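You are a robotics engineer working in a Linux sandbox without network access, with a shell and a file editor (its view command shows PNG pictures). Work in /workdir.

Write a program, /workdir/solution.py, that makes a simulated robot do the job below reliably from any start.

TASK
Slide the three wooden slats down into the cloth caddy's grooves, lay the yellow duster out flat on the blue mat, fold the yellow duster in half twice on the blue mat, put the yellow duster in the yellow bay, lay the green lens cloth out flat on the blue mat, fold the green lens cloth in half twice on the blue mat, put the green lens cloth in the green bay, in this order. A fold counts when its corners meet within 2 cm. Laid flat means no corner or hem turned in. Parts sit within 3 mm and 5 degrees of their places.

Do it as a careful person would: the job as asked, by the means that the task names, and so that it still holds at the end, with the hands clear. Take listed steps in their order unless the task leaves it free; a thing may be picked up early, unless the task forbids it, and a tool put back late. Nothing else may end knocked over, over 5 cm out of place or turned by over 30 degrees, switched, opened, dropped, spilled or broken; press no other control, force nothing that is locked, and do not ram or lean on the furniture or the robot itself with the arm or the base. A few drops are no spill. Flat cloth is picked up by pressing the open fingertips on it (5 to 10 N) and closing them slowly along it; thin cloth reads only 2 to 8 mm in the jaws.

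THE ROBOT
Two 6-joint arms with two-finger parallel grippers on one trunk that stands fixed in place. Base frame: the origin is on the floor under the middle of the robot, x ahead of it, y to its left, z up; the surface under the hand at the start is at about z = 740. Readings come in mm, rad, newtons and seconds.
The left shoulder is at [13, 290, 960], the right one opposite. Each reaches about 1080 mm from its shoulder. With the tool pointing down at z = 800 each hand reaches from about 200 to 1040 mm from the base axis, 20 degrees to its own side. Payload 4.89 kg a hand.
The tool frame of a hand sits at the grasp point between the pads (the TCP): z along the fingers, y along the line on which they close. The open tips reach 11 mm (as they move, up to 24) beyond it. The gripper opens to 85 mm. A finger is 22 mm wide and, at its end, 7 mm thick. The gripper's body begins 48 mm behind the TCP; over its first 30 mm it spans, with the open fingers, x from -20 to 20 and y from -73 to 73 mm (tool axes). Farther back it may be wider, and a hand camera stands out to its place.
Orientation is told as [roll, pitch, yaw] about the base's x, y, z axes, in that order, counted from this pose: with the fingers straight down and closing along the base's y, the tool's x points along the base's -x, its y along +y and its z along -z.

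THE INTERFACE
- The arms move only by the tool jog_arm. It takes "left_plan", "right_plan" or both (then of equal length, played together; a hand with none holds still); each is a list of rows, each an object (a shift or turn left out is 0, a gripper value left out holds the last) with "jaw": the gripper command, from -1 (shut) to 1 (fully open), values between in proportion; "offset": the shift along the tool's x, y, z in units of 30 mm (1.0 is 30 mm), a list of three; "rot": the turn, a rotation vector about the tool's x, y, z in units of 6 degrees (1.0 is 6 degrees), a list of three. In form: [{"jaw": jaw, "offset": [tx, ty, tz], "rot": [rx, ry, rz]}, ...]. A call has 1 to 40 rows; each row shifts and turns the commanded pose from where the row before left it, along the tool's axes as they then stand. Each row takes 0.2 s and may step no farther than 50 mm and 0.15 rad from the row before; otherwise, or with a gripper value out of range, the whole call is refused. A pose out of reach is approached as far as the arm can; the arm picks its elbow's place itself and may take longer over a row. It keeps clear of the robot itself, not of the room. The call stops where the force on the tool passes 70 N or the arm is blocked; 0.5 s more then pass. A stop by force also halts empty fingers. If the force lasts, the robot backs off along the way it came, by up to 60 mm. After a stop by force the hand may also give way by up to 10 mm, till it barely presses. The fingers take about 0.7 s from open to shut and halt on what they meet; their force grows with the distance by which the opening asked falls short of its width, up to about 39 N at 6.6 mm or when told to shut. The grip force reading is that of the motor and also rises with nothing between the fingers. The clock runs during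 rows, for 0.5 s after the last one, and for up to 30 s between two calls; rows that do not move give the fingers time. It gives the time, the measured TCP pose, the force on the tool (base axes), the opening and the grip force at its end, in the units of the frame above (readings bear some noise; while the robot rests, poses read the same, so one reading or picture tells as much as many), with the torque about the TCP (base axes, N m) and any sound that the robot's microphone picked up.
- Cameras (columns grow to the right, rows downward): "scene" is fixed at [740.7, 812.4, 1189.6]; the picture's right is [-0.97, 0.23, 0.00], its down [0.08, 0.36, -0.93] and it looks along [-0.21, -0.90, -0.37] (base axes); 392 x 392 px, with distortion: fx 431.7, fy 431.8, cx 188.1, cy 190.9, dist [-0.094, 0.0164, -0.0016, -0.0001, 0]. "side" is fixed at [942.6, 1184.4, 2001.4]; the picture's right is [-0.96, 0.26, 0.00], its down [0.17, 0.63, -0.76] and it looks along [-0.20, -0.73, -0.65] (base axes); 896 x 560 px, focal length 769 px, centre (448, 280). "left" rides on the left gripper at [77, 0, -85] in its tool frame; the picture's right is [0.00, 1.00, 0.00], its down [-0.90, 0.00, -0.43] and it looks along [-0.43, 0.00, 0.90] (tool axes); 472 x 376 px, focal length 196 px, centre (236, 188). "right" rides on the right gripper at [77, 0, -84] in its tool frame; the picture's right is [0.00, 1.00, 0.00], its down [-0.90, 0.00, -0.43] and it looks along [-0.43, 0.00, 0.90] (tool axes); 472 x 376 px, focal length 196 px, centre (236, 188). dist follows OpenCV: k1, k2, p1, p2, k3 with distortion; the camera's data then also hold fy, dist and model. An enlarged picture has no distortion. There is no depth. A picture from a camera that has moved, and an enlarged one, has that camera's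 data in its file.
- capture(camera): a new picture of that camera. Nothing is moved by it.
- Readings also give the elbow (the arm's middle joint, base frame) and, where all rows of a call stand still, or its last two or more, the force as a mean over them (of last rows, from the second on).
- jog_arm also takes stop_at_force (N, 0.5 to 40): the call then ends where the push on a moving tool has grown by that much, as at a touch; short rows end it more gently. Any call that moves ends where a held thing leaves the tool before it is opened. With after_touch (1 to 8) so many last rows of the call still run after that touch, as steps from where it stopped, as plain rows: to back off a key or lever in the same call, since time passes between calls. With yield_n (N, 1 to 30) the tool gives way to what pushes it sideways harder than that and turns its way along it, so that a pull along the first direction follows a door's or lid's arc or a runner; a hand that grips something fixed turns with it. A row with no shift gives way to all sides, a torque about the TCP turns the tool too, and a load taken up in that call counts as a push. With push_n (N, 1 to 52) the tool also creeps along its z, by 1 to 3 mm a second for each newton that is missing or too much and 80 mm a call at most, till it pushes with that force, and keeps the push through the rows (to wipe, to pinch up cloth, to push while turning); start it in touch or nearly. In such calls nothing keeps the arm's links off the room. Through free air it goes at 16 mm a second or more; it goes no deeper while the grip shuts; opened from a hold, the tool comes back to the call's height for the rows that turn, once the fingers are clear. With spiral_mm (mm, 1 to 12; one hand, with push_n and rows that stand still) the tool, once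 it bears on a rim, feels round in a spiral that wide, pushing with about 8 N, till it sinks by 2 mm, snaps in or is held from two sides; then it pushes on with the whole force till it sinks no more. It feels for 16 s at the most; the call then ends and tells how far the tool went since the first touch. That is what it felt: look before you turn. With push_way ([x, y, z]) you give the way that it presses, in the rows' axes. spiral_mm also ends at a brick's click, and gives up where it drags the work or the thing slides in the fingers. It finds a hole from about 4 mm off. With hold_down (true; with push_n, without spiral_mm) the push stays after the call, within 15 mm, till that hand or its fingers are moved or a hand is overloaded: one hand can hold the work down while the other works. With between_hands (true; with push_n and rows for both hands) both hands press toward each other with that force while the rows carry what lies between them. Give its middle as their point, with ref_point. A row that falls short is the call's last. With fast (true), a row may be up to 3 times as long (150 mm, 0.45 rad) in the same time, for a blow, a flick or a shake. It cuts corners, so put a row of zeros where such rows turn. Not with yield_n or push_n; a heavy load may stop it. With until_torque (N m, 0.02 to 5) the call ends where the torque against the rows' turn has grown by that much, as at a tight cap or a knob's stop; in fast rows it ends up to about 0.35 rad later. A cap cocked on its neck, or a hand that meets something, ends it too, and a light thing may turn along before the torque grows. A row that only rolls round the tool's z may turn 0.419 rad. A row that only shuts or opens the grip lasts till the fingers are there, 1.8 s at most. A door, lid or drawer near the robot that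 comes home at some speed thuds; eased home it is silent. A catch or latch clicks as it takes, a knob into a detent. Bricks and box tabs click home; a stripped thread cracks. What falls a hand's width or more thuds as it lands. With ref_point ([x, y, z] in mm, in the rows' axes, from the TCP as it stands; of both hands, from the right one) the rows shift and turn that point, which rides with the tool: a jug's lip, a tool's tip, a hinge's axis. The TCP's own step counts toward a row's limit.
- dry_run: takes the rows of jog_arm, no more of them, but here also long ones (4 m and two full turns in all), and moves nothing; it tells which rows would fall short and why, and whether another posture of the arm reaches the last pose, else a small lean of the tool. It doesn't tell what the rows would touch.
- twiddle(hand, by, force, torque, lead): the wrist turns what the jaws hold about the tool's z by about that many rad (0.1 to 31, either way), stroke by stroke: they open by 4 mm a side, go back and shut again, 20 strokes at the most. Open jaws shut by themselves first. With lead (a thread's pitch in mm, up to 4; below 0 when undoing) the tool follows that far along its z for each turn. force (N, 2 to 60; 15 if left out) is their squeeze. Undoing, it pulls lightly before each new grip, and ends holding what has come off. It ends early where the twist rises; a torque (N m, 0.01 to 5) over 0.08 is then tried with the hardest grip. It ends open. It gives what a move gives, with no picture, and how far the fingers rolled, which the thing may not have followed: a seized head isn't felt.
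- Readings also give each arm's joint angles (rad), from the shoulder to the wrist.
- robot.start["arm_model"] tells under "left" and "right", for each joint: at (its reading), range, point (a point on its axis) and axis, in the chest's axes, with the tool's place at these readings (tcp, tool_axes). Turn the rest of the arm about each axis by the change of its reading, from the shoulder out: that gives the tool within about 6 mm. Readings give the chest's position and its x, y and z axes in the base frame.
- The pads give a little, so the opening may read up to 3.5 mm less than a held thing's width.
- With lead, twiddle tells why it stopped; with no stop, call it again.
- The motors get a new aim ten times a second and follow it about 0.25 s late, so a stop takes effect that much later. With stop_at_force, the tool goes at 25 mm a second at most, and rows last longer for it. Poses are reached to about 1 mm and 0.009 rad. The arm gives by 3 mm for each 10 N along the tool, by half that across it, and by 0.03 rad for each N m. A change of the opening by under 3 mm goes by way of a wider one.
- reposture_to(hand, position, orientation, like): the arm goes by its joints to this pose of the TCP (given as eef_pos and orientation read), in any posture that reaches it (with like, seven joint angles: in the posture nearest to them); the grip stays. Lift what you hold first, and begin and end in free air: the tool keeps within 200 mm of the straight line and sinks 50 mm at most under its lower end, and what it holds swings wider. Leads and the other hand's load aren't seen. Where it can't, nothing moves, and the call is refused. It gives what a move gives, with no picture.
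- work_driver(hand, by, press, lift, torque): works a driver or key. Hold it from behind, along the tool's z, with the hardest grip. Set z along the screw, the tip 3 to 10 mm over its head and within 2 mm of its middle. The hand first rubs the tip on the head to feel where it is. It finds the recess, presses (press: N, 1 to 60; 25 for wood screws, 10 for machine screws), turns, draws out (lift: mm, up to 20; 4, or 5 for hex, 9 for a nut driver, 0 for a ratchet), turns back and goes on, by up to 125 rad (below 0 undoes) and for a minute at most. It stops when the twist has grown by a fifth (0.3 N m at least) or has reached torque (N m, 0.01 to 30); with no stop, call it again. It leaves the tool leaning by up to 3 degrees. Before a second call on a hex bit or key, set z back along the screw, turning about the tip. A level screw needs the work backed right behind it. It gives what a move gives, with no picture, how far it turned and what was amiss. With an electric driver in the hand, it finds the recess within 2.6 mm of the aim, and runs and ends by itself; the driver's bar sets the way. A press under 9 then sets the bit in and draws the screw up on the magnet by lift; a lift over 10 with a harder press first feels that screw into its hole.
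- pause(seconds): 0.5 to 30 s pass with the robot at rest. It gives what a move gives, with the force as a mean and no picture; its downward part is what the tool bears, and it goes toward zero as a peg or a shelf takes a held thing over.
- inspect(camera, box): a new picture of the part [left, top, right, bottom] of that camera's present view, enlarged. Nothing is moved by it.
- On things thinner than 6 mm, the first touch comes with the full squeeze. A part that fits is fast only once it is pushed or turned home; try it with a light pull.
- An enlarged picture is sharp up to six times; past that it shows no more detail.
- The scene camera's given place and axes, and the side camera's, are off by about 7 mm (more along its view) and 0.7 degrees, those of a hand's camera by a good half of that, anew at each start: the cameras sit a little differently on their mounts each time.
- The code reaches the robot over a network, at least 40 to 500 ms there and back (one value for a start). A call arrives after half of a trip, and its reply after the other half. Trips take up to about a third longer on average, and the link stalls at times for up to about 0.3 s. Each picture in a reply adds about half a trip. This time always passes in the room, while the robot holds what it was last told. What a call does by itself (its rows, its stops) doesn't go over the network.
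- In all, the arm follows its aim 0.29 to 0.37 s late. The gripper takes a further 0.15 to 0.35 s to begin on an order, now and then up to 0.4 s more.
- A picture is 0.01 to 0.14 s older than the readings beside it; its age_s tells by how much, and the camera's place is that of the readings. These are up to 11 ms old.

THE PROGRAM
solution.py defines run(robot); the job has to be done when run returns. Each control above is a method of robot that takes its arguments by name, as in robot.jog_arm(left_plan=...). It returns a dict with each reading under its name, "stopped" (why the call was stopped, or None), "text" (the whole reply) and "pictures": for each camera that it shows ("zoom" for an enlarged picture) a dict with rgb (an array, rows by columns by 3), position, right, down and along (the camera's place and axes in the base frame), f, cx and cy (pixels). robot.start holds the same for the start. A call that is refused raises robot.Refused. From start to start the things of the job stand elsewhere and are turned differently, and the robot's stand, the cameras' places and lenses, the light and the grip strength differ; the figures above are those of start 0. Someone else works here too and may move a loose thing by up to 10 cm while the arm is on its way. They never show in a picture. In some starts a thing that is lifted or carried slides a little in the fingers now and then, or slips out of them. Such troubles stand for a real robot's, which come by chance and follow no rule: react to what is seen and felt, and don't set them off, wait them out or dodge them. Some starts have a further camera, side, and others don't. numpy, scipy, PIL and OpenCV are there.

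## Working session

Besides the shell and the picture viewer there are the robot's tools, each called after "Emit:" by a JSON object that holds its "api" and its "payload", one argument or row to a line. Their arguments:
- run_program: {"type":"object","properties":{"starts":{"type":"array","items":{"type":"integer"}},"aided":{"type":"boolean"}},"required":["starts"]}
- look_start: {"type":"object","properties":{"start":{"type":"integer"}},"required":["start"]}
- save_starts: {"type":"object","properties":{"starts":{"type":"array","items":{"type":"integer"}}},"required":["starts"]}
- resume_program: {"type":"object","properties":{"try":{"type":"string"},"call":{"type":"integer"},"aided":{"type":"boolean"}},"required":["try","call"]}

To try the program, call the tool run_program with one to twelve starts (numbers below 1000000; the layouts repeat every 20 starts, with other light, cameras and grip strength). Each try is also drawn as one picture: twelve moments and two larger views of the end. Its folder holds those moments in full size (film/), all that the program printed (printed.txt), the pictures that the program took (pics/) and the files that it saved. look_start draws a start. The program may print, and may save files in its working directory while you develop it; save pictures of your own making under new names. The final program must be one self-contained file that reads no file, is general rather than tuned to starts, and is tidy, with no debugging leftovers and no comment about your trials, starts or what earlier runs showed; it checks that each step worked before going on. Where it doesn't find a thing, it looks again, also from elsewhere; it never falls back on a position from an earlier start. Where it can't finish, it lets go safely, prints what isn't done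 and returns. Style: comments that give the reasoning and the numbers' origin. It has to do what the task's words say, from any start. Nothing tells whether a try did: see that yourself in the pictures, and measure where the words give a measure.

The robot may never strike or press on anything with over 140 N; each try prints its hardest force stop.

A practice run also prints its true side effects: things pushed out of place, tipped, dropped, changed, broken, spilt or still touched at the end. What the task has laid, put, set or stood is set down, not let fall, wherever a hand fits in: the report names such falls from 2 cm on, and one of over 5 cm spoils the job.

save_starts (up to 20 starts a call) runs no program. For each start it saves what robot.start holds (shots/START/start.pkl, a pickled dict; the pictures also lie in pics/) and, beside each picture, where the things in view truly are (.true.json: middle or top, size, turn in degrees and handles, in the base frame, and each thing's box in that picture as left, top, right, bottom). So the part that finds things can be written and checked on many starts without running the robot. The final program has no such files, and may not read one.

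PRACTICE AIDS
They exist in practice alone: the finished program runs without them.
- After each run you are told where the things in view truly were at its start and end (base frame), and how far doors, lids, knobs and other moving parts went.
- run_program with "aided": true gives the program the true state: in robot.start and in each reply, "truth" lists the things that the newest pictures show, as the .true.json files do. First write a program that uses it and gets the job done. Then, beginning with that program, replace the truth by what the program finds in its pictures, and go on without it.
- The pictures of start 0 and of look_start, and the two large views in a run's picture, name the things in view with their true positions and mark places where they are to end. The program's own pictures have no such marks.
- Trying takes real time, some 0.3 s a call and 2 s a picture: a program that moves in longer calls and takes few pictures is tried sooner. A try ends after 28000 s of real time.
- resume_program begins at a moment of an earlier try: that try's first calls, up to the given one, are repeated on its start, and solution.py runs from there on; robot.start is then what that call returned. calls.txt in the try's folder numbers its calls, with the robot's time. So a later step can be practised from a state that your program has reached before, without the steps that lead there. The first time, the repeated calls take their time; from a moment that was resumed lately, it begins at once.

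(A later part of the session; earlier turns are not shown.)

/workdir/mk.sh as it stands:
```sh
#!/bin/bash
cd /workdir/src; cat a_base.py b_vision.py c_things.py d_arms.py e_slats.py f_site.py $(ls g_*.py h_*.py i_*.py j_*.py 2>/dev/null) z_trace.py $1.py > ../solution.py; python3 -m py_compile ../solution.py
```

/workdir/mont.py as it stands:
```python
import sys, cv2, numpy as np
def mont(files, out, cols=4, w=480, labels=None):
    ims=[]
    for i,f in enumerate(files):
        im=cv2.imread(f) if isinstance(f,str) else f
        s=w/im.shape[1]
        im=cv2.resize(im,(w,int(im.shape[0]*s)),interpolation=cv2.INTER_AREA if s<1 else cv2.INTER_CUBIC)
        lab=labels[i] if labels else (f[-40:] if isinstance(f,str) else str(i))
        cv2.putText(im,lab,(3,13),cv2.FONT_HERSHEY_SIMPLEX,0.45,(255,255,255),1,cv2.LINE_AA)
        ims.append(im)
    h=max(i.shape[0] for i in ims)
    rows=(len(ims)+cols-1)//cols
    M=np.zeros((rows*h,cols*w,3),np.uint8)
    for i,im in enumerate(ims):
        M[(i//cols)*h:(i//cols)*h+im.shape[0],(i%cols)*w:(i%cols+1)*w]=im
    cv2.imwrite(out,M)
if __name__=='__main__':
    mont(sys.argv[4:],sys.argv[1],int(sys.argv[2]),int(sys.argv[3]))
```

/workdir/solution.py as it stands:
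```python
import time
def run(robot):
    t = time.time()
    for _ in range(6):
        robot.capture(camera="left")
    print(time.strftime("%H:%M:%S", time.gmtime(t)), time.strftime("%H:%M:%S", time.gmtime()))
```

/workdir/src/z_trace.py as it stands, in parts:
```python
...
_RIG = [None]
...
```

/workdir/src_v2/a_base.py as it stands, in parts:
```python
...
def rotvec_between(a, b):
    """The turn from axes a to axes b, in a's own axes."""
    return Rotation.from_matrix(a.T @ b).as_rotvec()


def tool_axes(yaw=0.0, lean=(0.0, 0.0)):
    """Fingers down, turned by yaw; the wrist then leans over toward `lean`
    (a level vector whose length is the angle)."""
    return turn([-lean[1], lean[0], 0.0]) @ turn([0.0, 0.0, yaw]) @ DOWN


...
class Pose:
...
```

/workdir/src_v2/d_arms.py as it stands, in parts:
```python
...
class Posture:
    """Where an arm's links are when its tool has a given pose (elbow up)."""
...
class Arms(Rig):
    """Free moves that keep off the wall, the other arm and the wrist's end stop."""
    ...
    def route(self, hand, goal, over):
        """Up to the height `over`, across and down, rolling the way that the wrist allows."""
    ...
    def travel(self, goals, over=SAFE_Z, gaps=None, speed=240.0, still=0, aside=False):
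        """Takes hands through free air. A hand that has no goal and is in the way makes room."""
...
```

```bash
cd /workdir; grep -h -B1 "out of reach\|blocked\|passed 70\|force stop" runs/02[34]*/log.txt | sed -E 's/w=[0-9]+ //; s/  +/ /g' | cut -c1-520 | head -30
```

```text
 t=836.8 l n5 p[433.5 243.3 834.6] e[-3.1 -1.2 -0.9] F[-0.5 0.3 0. ] o0.0 | r n5 p[675. 254.2 833. ] e[ 1.6 0.7 -2.4] F[0. 0.5 0.8] o0.0 | 
 t=837.9 l n26 p[433.8 244.4 882.7] e[-156. 118.7 -192.3] F[-0.2 1. -0.3] o0.0 | r n26 p[675.4 255. 868.9] e[ 245.4 565. -211.1] F[0.5 0.1 1. ] o0.0 | right hand out of reach, approached as far as the arm can: row 1 (row 1: joint 3 at its end (1 is at the shoulder); short by 10.0 mm and 0.0 rad)
#t=838 TROUBLE a free move was stopped: a pose was out of reach
--
 t=119.3 r n13 p[ 246. -248.8 817.9] e[0.3 1.2 5.7] F[-0.8 0.8 2.8] o11.9 | {'stop_at_force': 12} 
 t=120.3 r n7 p[ 246. -248.8 817.8] e[ 0.3 1.5 36.6] F[-1.6 0.3 2.3] o11.9 | {'stop_at_force': 12} right hand out of reach, approached as far as the arm can: row 1 (row 1: the arm would meet the robot's body; short by 4.0 mm and 0.0 rad)
--
 t=130.6 r n13 p[ 246.4 -248.3 816.3] e[-0.1 -0.1 4.1] F[ 0.2 0.8 -0.7] o11.9 | {'stop_at_force': 12} 
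 t=131.6 r n7 p[ 246.4 -248.3 816.4] e[-0.1 0.2 35.2] F[ 0.1 -0.4 -1.2] o11.9 | {'stop_at_force': 12} right hand out of reach, approached as far as the arm can: row 1 (row 1: the arm would meet the robot's body; short by 5.0 mm and 0.0 rad)
--
 t=142.0 r n13 p[ 246.5 -247.4 816.4] e[0. 0.4 4.2] F[ 0.2 0.3 -0.2] o11.9 | {'stop_at_force': 12} 
 t=143.0 r n7 p[ 246.5 -247.3 816.4] e[ 0.1 0.8 35.2] F[-0.2 0.5 -1.5] o11.9 | {'stop_at_force': 12} right hand out of reach, approached as far as the arm can: row 1 (row 1: the arm would meet the robot's body; short by 5.0 mm and 0.0 rad)
--
 t=153.3 r n13 p[ 247. -246.3 813.8] e[0. 0.8 1.6] F[ 0.3 -0.3 -0.6] o11.9 | {'stop_at_force': 12} 
 t=154.3 r n7 p[ 247. -246.3 813.9] e[ 0. 1.1 32.7] F[-0.6 0.2 -0.1] o11.9 | {'stop_at_force': 12} right hand out of reach, approached as far as the arm can: row 1 (row 1: the arm would meet the robot's body; short by 5.0 mm and 0.0 rad)
--
 t=163.7 r n13 p[ 248.3 -244.2 812.5] e[1. 1.4 0.3] F[-2.7 0. -0.9] o11.9 | {'stop_at_force': 12} 
 t=164.7 r n7 p[ 248.2 -244.3 812.4] e[ 0.9 1.6 31.2] F[ 0.6 -0.9 -0.3] o11.9 | {'stop_at_force': 12} right hand out of reach, approached as far as the arm can: row 1 (row 1: the arm would meet the robot's body; short by 4.0 mm and 0.0 rad)
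--
 t=381.9 r n5 p[ 330.2 -339.1 1198.6] e[ 0.2 0.9 -1.4] F[-0.2 0.5 0.5] o14.3 | 
 t=387.6 l n24 p[ 370.5 -257.3 958.1] e[ 5.7 9.3 -3.2] F[ 0.2 -0.1 0.1] o1.5 | left hand out of reach, approached as far as the arm can: row 23 (row 23: the arm would meet the other arm; short by 7.0 mm and 0.017 rad)
 t=389.6 l n18 p[ 369.9 -258.1 956.1] e[ 7. -95.6 178.1] F[0.2 0. 0.2] o1.5 | left hand out of reach, approached as far as the arm can: row 1 (row 1: the arm would meet the other arm; short by 14.0 mm and 0.035 rad)
--
 t=394.5 l n10 p[ 369.9 -258.4 936.5] e[ -0.2 -0.1 -14.9] F[ 0.1 -0.1 0.1] o40.3 | {'push_n': 4.0} 
 t=396.1 l n5 p[ 370.8 -258.6 956.7] e[ 0.9 -0.2 -49.8] F[ 0.7 -0.6 0. ] o40.3 | left hand out of reach, approached as far as the arm can: row 2 (row 2: the arm would meet the other arm; short by 20.0 mm and 0.0 rad)
--
 t=96.3 l n3 p[332.6 458.2 765.4] e[ 0.6 -0.1 -0.4] F[-0.6 -2.4 3.3] o34.0 | r n3 p[229.2 232.3 765.5] e[ 0.2 1.2 -0.2] F[0. 2.3 3.1] o34.2 | {'push_n': 4.0} 
 t=98.1 l n5 p[332. 457.9 831.9] e[-0.6 -0.3 -3.5] F[0.9 0.3 0.4] o34.0 | r n5 p[230.3 231. 821.3] e[ 1.1 -1.3 -14.2] F[-0.3 0. -0.3] o34.2 | right hand out of reach, approached as far as the arm can: row 4 (row 4: the arm would meet the other arm; short by 8.0 mm and 0.0 rad)
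 t=99.4 r n16 p[230.2 231. 821.1] e[-199.8 541. -258.9] F[-0.2 1.6 -0.3] o34.2 | right hand out of reach, approached as far as the arm can: row 1 (row 1: the arm would meet the other arm; short by 48.0 mm and 0.0 rad)
--
```

```bash
cd /workdir; cp src_v2/e_slats.py src/e_slats.py; cat > src/exp14.py <<'EOF'
def dry(arms, paths):
    plans={}
    for h,poses in paths.items():
        now=arms.aim[h]; rows=[]
        for nxt in poses:
            rows.append({"offset":(now.axes.T@(nxt.p-now.p)/30).tolist(),"rot":(rotvec_between(now.axes,nxt.axes)/math.radians(6)).tolist()}); now=nxt
        plans[h+"_plan"]=rows
    t=_time.time(); r=arms.robot.dry_run(**plans)
    return r, _time.time()-t
@guarded
def run(robot):
    arms=Arms(robot); _RIG[0]=arms
    arms.travel({'left':Pose((430,480,1080),tool_axes()),'right':Pose((430,-310,1080),tool_axes())})
    first=True
    for h in ('right','left'):
      if h=='left': arms.travel({'right':Pose((720,-340,1120),tool_axes())})
      for (x,y) in ((246,-248),(225,-200),(225,-260)):
        for yaw in (-90,90):
            for lean in ((0,0),(0,0.3),(0,-0.3)):
                ax=tool_axes(math.radians(yaw),lean)
                path=arms.route(h,Pose((x,y,782),ax),900)
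                r,t=dry(arms,{h:path})
                if first: print({k:v for k,v in r.items() if k!='pictures'}); first=False
                P=Posture(h,path[-1])
                print(h,x,y,yaw,lean,'spare %.0f roll %.2f'%(P.spare,P.roll),'%.1fs'%t,r['text'][:330].replace('\n',' / '))
EOF
./mk.sh exp14
```

```text
(no output)
```

Emit:
{"api": "run_program", "payload": {
  "starts": [19],
  "aided": true
}}

```text
start 19: the program ran to its end; ended at 13 s after 38 calls; force stops 0; side effects: none; picture: runs/027_start19/film.png
truly, at the start (base frame, mm): cloth caddy middle [435.0, -250.0, 760.0], turned -90.0 degrees; caddy slat middle [303.0, 49.0, 763.0], turned 48.0 degrees; caddy slat middle [403.0, -38.0, 763.0], turned -82.0 degrees; caddy slat middle [496.0, -25.0, 763.0], turned -73.0 degrees; yellow duster middle [356.0, 213.0, 755.0]; blue mat top [470.0, 50.0, 740.0], turned 90.0 degrees; yellow bay top [341.0, -250.0, 744.0], turned 0.0 degrees; green lens cloth middle [392.0, -487.0, 756.0]; green bay top [529.0, -250.0, 744.0], turned 0.0 degrees
truly, at the end (base frame, mm): cloth caddy middle [435.0, -250.0, 760.0], turned -90.0 degrees; caddy slat middle [303.0, 49.0, 763.0], turned 48.0 degrees; caddy slat middle [403.0, -38.0, 763.0], turned -82.0 degrees; caddy slat middle [496.0, -25.0, 763.0], turned -73.0 degrees; yellow duster middle [356.0, 213.0, 755.0]; blue mat top [470.0, 50.0, 740.0], turned 90.0 degrees; yellow bay top [341.0, -250.0, 744.0], turned 0.0 degrees; green lens cloth middle [392.0, -487.0, 756.0]; green bay top [529.0, -250.0, 744.0], turned 0.0 degrees; red t-shirt middle [556.0, 531.0, 774.0]
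reaches the last pose)
left 246 -248 90 (0, 0) spare 24 roll 2.68 0.6s every row is in reach
left 246 -248 90 (0, 0.3) spare 21 roll 2.64 0.5s every row is in reach
left 246 -248 90 (0, -0.3) spare 21 roll 2.74 0.7s left hand would fall short: row 3, 4 (row 3: the arm would meet the other arm; short by 67.0 mm and 0.192 rad; another posture of the arm reaches the last pose)
left 225 -200 -90 (0, 0) spare 24 roll -0.47 1.1s every row is in reach
left 225 -200 -90 (0, 0.3) spare 0 roll -0.51 0.5s every row is in reach
left 225 -200 -90 (0, -0.3) spare 13 roll -0.41 0.6s left hand would fall short: row 3, 4 (row 3: the arm would meet the other arm; short by 39.0 mm and 0.087 rad; another posture of the arm reaches the last pose)
left 225 -200 90 (0, 0) spare 24 roll 2.67 0.6s every row is in reach
left 225 -200 90 (0, 0.3) spare 0 roll 2.63 0.6s every row is in reach
left 225 -200 90 (0, -0.3) spare 13 roll 2.73 0.7s left hand would fall short: row 3, 4 (row 3: the arm would meet the other arm; short by 46.0 mm and 0.14 rad; another posture of the arm reaches the last pose)
left 225 -260 -90 (0, 0) spare 24 roll -0.43 0.7s left hand would fall short: row 3, 4 (row 3: the arm would meet the other arm; short by 31.0 mm and 0.07 rad; another posture of the arm reaches the last pose)
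left 225 -260 -90 (0, 0.3) spare 0 roll -0.46 0.6s left hand would fall short: row 3 (row 3: the arm would meet the other arm; short by 7.0 mm and 0.017 rad; another posture of the arm reaches the last pose)
left 225 -260 -90 (0, -0.3) spare 13 roll -0.38 0.7s left hand would fall short: row 3, 4 (row 3: the arm would meet the other arm; short by 86.0 mm and 0.175 rad; no clear posture reaches the last pose from here; it does with the tool turned by [0.0, 0.244, 0.07] rad about the base axes)
left 225 -260 90 (0, 0) spare 24 roll 2.71 0.6s left hand would fall short: row 3, 4 (row 3: the arm would meet the other arm; short by 31.0 mm and 0.087 rad; another posture of the arm reaches the last pose)
left 225 -260 90 (0, 0.3) spare 0 roll 2.68 0.8s left hand would fall short: row 3 (row 3: the arm would meet the other arm; short by 6.0 mm and 0.017 rad; another posture of the arm reaches the last pose)
left 225 -260 90 (0, -0.3) spare 13 roll 2.77 0.9s left hand would fall short: row 3, 4 (row 3: the arm would meet the other arm; short by 100.0 mm and 0.279 rad; no clear posture reaches the last pose from here; it does with the tool turned by [-0.262, 0.0, 0.0] rad about the base axes)
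```

```bash
cd /workdir; head -20 runs/027_start19/printed.txt | cut -c1-420; cat t11.py | head -40
```

```text
{'stopped': None, 'text': "right hand would fall short: row 4 (row 4: the arm would meet the robot's body; short by 32.0 mm and 0.0 rad; no clear posture reaches the last pose from here; it does with the tool turned by [0.0, 0.262, 0.0] rad about the base axes)", 'right hand would fall short': "row 4 (row 4: the arm would meet the robot's body; short by 32.0 mm and 0.0 rad; no clear posture reaches the last pose from
right 246 -248 -90 (0, 0) spare -35 roll -1.76 0.5s right hand would fall short: row 4 (row 4: the arm would meet the robot's body; short by 32.0 mm and 0.0 rad; no clear posture reaches the last pose from here; it does with the tool turned by [0.0, 0.262, 0.0] rad about the base axes)
right 246 -248 -90 (0, 0.3) spare 13 roll -2.06 0.4s every row is in reach
right 246 -248 -90 (0, -0.3) spare -86 roll -1.37 0.5s right hand would fall short: row 4 (row 4: the arm would meet the robot's body; short by 80.0 mm and 0.0 rad; another posture of the arm reaches the last pose)
right 246 -248 90 (0, 0) spare -35 roll 1.38 0.4s right hand would fall short: row 4 (row 4: the arm would meet the robot's body; short by 32.0 mm and 0.0 rad; no clear posture reaches the last pose from here; it does with the tool turned by [0.0, -0.262, 0.0] rad about the base axes)
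right 246 -248 90 (0, 0.3) spare 13 roll 1.09 0.4s every row is in reach
right 246 -248 90 (0, -0.3) spare -86 roll 1.77 0.5s right hand would fall short: row 3, 4 (row 3: the arm would meet the robot's body; short by 4.0 mm and 0.017 rad; another posture of the arm reaches the last pose)
right 225 -200 -90 (0, 0) spare -10 roll -1.99 0.4s every row is in reach
right 225 -200 -90 (0, 0.3) spare 13 roll -2.24 0.4s every row is in reach
right 225 -200 -90 (0, -0.3) spare -73 roll -1.66 0.5s right hand would fall short: row 4 (row 4: the arm would meet the robot's body; short by 80.0 mm and 0.0 rad; another posture of the arm reaches the last pose)
right 225 -200 90 (0, 0) spare -10 roll 1.15 1.1s every row is in reach
right 225 -200 90 (0, 0.3) spare 13 roll 0.90 0.4s every row is in reach
right 225 -200 90 (0, -0.3) spare -73 roll 1.48 0.5s right hand would fall short: row 4 (row 4: the arm would meet the robot's body; short by 80.0 mm and 0.0 rad; another posture of the arm reaches the last pose)
right 225 -260 -90 (0, 0) spare -63 roll -1.72 0.6s right hand would fall short: row 4 (row 4: the arm would meet the robot's body; short by 59.0 mm and 0.0 rad; another posture of the arm reaches the last pose)
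right 225 -260 -90 (0, 0.3) spare 2 roll -2.05 0.5s every row is in reach
right 225 -260 -90 (0, -0.3) spare -119 roll -1.25 0.6s right hand would fall short: row 3, 4 (row 3: the arm would meet the robot's body; short by 41.0 mm and 0.244 rad; another posture of the arm reaches the last pose)
right 225 -260 90 (0, 0) spare -63 roll 1.42 0.5s right hand would fall short: row 4 (row 4: the arm would meet the robot's body; short by 59.0 mm and 0.0 rad; another posture of the arm reaches the last pose)
right 225 -260 90 (0, 0.3) spare 2 roll 1.09 0.4s every row is in reach
right 225 -260 90 (0, -0.3) spare -119 roll 1.89 0.5s right hand would fall short: row 3, 4 (row 3: the arm would meet the robot's body; short by 45.0 mm and 0.262 rad; another posture of the arm reaches the last pose)
left 246 -248 -90 (0, 0) spare 24 roll -0.47 0.5s every row is in reach
import pickle,sys,numpy as np,os,json,glob
os.chdir('/tmp'); sys.path.insert(0,'/workdir')
from solution import *
import solution
class R: pass
def world(n):
    r=R(); r.start=pickle.load(open('/workdir/shots/%d/start.pkl'%n,'rb'))
    T={}
    for f in glob.glob('/workdir/shots/%d/pics/*.true.json'%n):
        for t in json.load(open(f))['things']: T[t['name']]=t
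    arms=Arms(r); site=Site(arms); m=Mat.__new__(Mat); m.middle=np.array(T['blue mat']['top'][:2]); m.long,m.wide=1300,540
    a=math.radians(T['blue mat']['yaw']); m.along=way(a)*np.sign(way(a)[1]); m.across=-left_of(m.along)
    site.mat=arms.mat=m
    y,g=np.array(T['yellow bay']['top'][:2]),np.array(T['green bay']['top'][:2])
    site.caddy=Caddy((y+g)/2,heading(g-y)); return site,T
def quad(mid,ang,a,b):
    q=Quad.__new__(Quad); u,v=way(ang),left_of(way(ang))
    q.corners=np.array([mid-u*a/2-v*b/2,mid+u*a/2-v*b/2,mid+u*a/2+v*b/2,mid-u*a/2+v*b/2]); q.middle=mid
    st=np.roll(q.corners,-1,0)-q.corners; q.sides=np.linalg.norm(st,axis=1); q.along=st/q.sides[:,None]; q.inward=np.array([left_of(x) for x in q.along]); return q
if __name__=='__main__':
  for n in range(20):
    site,T=world(n); out=[]
    for st in 'XY':
      VAR['stow']=st
      for col in (YELLOW,GREEN):
        w=Folding(site,col); w.ahead=np.array([-1.,0]); w.spot=np.array([max(570,site.mat.middle[0]-80),site.caddy.middle[1]+94+230])
        p=next(w.stow_plans(quad(w.spot,0,140,140)),None)
        out.append(None if p is None else (list(p[0])[0][0],round(p[3][1]),p[2][-1].lean))
    print(n,site.caddy.middle,out)
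```

```bash
cd /workdir; python3 mont.py v/m.png 4 480 runs/023_start19/o{04,05,06,07,08,09,10,11}.png runs/023_start1/o03.png runs/023_start3/o24.png runs/023_start11/o02.png runs/023_start5/o02.png
```

```text
[ WARN:0@0.193] global loadsave.cpp:275 findDecoder imread_('runs/023_start3/o24.png'): can't open/read file: check file path/integrity
Traceback (most recent call last):
  File "/workdir/mont.py", line 18, in <module>
    mont(sys.argv[4:],sys.argv[1],int(sys.argv[2]),int(sys.argv[3]))
    ~~~~^^^^^^^^^^^^^^^^^^^^^^^^^^^^^^^^^^^^^^^^^^^^^^^^^^^^^^^^^^^^
  File "/workdir/mont.py", line 6, in mont
    s=w/im.shape[1]
        ^^^^^^^^
AttributeError: 'NoneType' object has no attribute 'shape'
```

View /workdir/v/m.png

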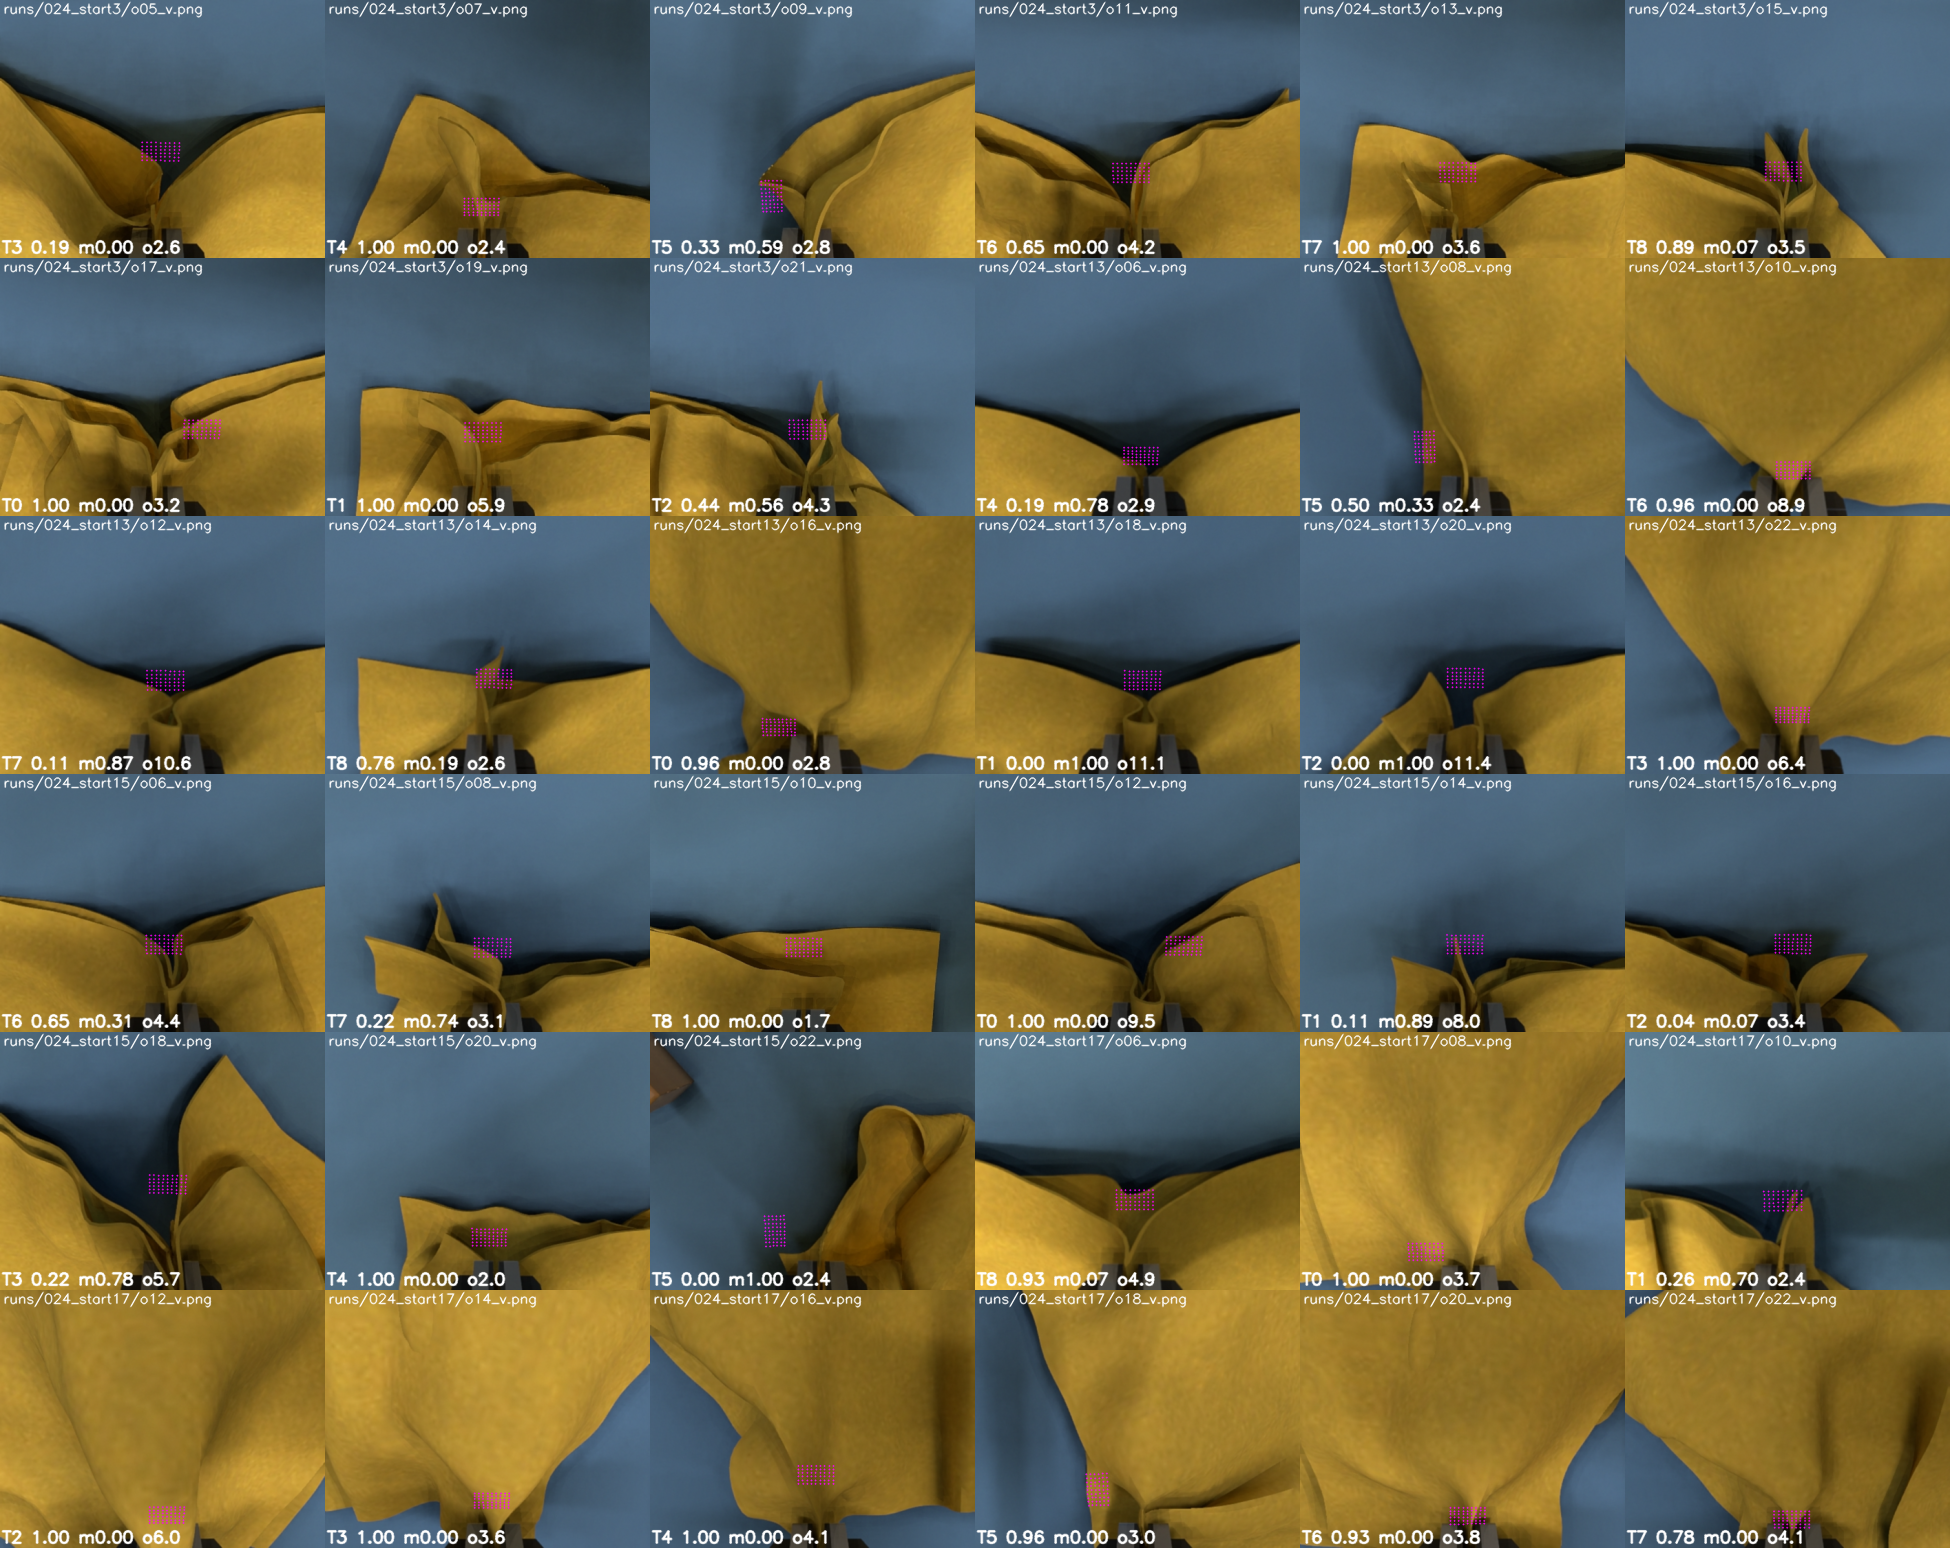

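```bash
cd /workdir; python3 mont.py v/m.png 4 420 runs/023_start19/o{04,05,06,07,08,09,10,11}.png runs/023_start1/o03.png runs/023_start11/o02.png runs/023_start5/o02.png runs/023_start5/o03.png
```

```text
(no output)
```

View /workdir/v/m.png

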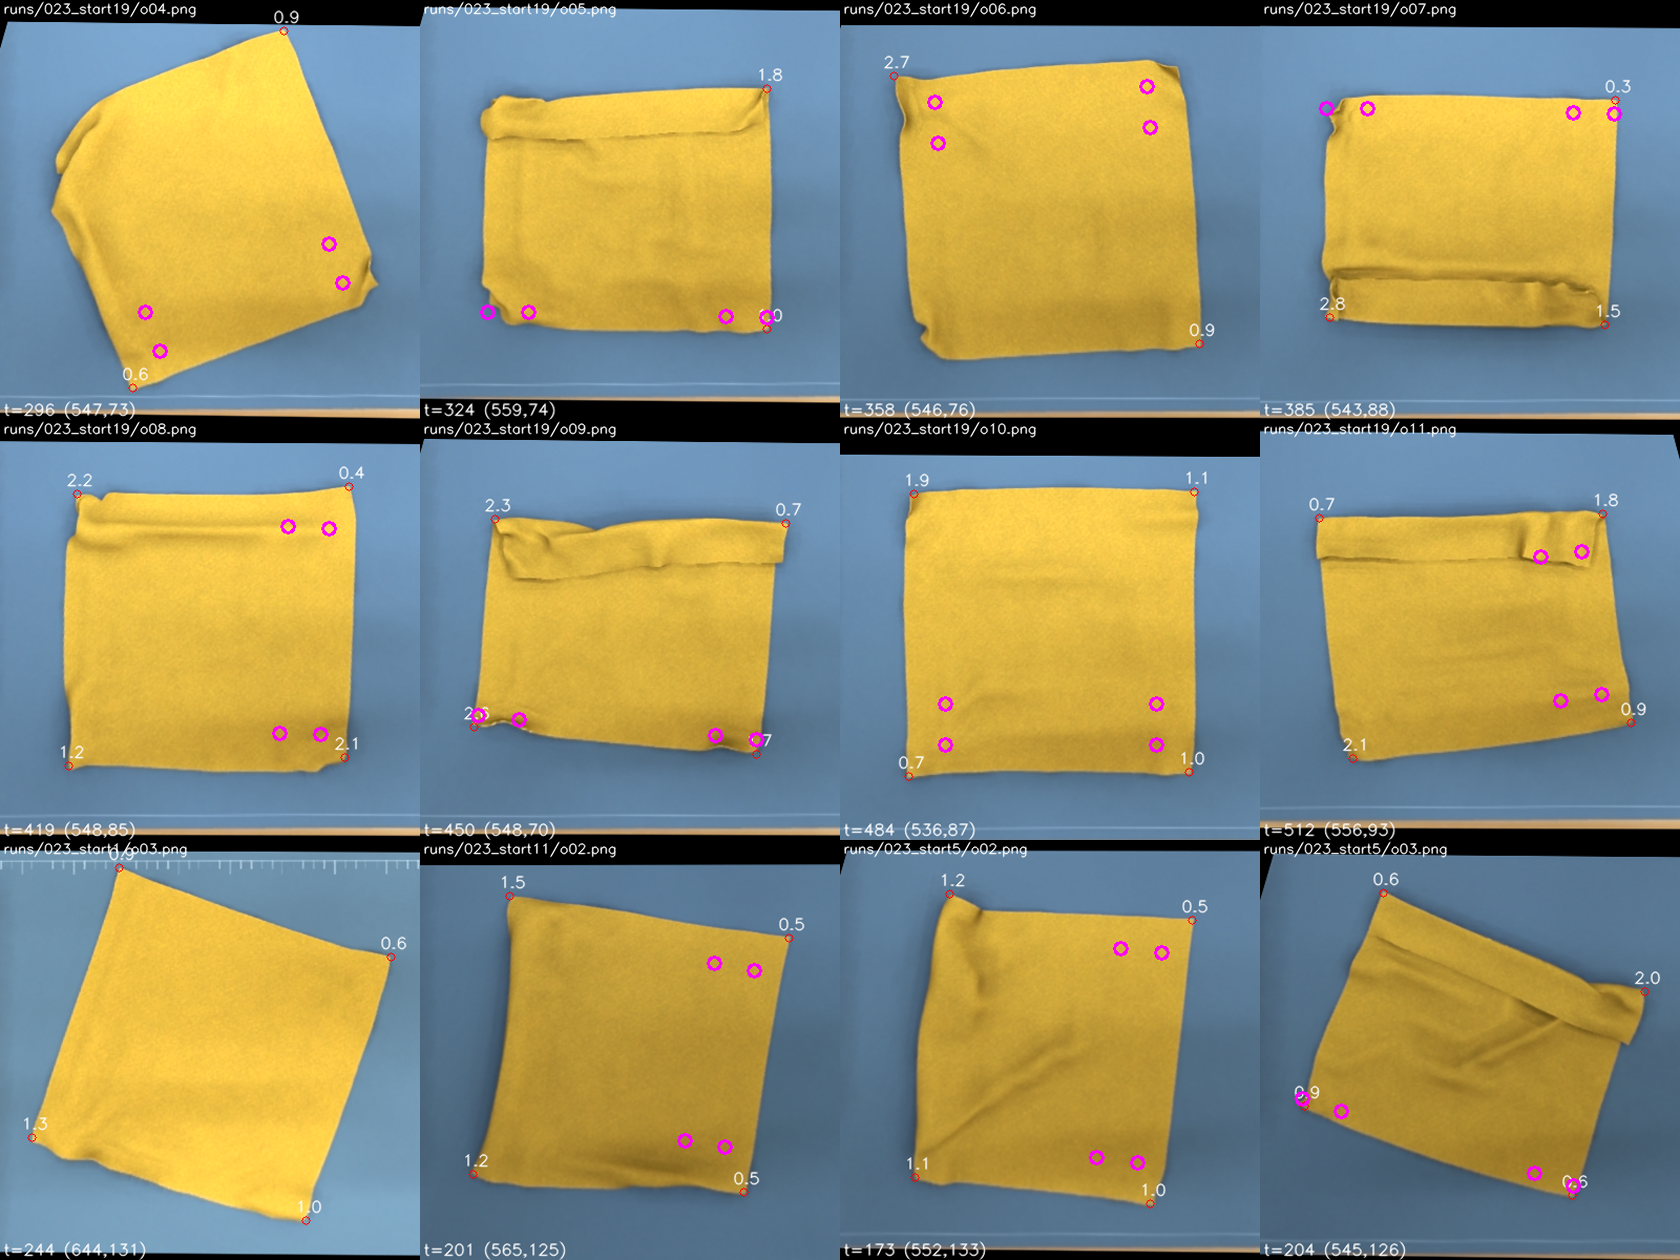

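```bash
cd /workdir; ls; wc -l src/*; cat mk.sh lg.sh
```

```text
__pycache__
dev.py
last.sh
lg.sh
mk.sh
mont.py
pics
probe.pkl
runs
shots
solution.py
src
src_v1
src_v2
start0
stats.py
t1.py
t10.py
t11.py
t2.py
t3.py
t4.py
t5.py
t6.py
t7.py
t8.py
t9.py
v
   190 src/a_base.py
   169 src/b_vision.py
   115 src/c_things.py
   133 src/d_arms.py
   262 src/e_slats.py
    28 src/exp1.py
    40 src/exp10.py
    30 src/exp10r.py
    41 src/exp11.py
    45 src/exp12.py
    28 src/exp13.py
    25 src/exp14.py
    24 src/exp2.py
     6 src/exp3.py
    55 src/exp4.py
    26 src/exp5.py
    78 src/exp6.py
    25 src/exp7.py
    28 src/exp8.py
    36 src/exp9.py
    84 src/f_site.py
   104 src/g_outline.py
    44 src/g_quad.py
   213 src/h_hold.py
   253 src/i_cloth.py
   103 src/j_fold.py
   105 src/z_trace.py
  2290 total
#!/bin/bash
cd /workdir/src; cat a_base.py b_vision.py c_things.py d_arms.py e_slats.py f_site.py $(ls g_*.py h_*.py i_*.py j_*.py 2>/dev/null) z_trace.py $1.py > ../solution.py; python3 -m py_compile ../solution.py
#!/bin/bash
# notes only, short
grep '^#' /workdir/runs/$1/log.txt | sed 's/np.float64//g; s/array//g; s/\([0-9]\.[0-9][0-9]\)[0-9]*/\1/g' | cut -c2-${2:-200}
```

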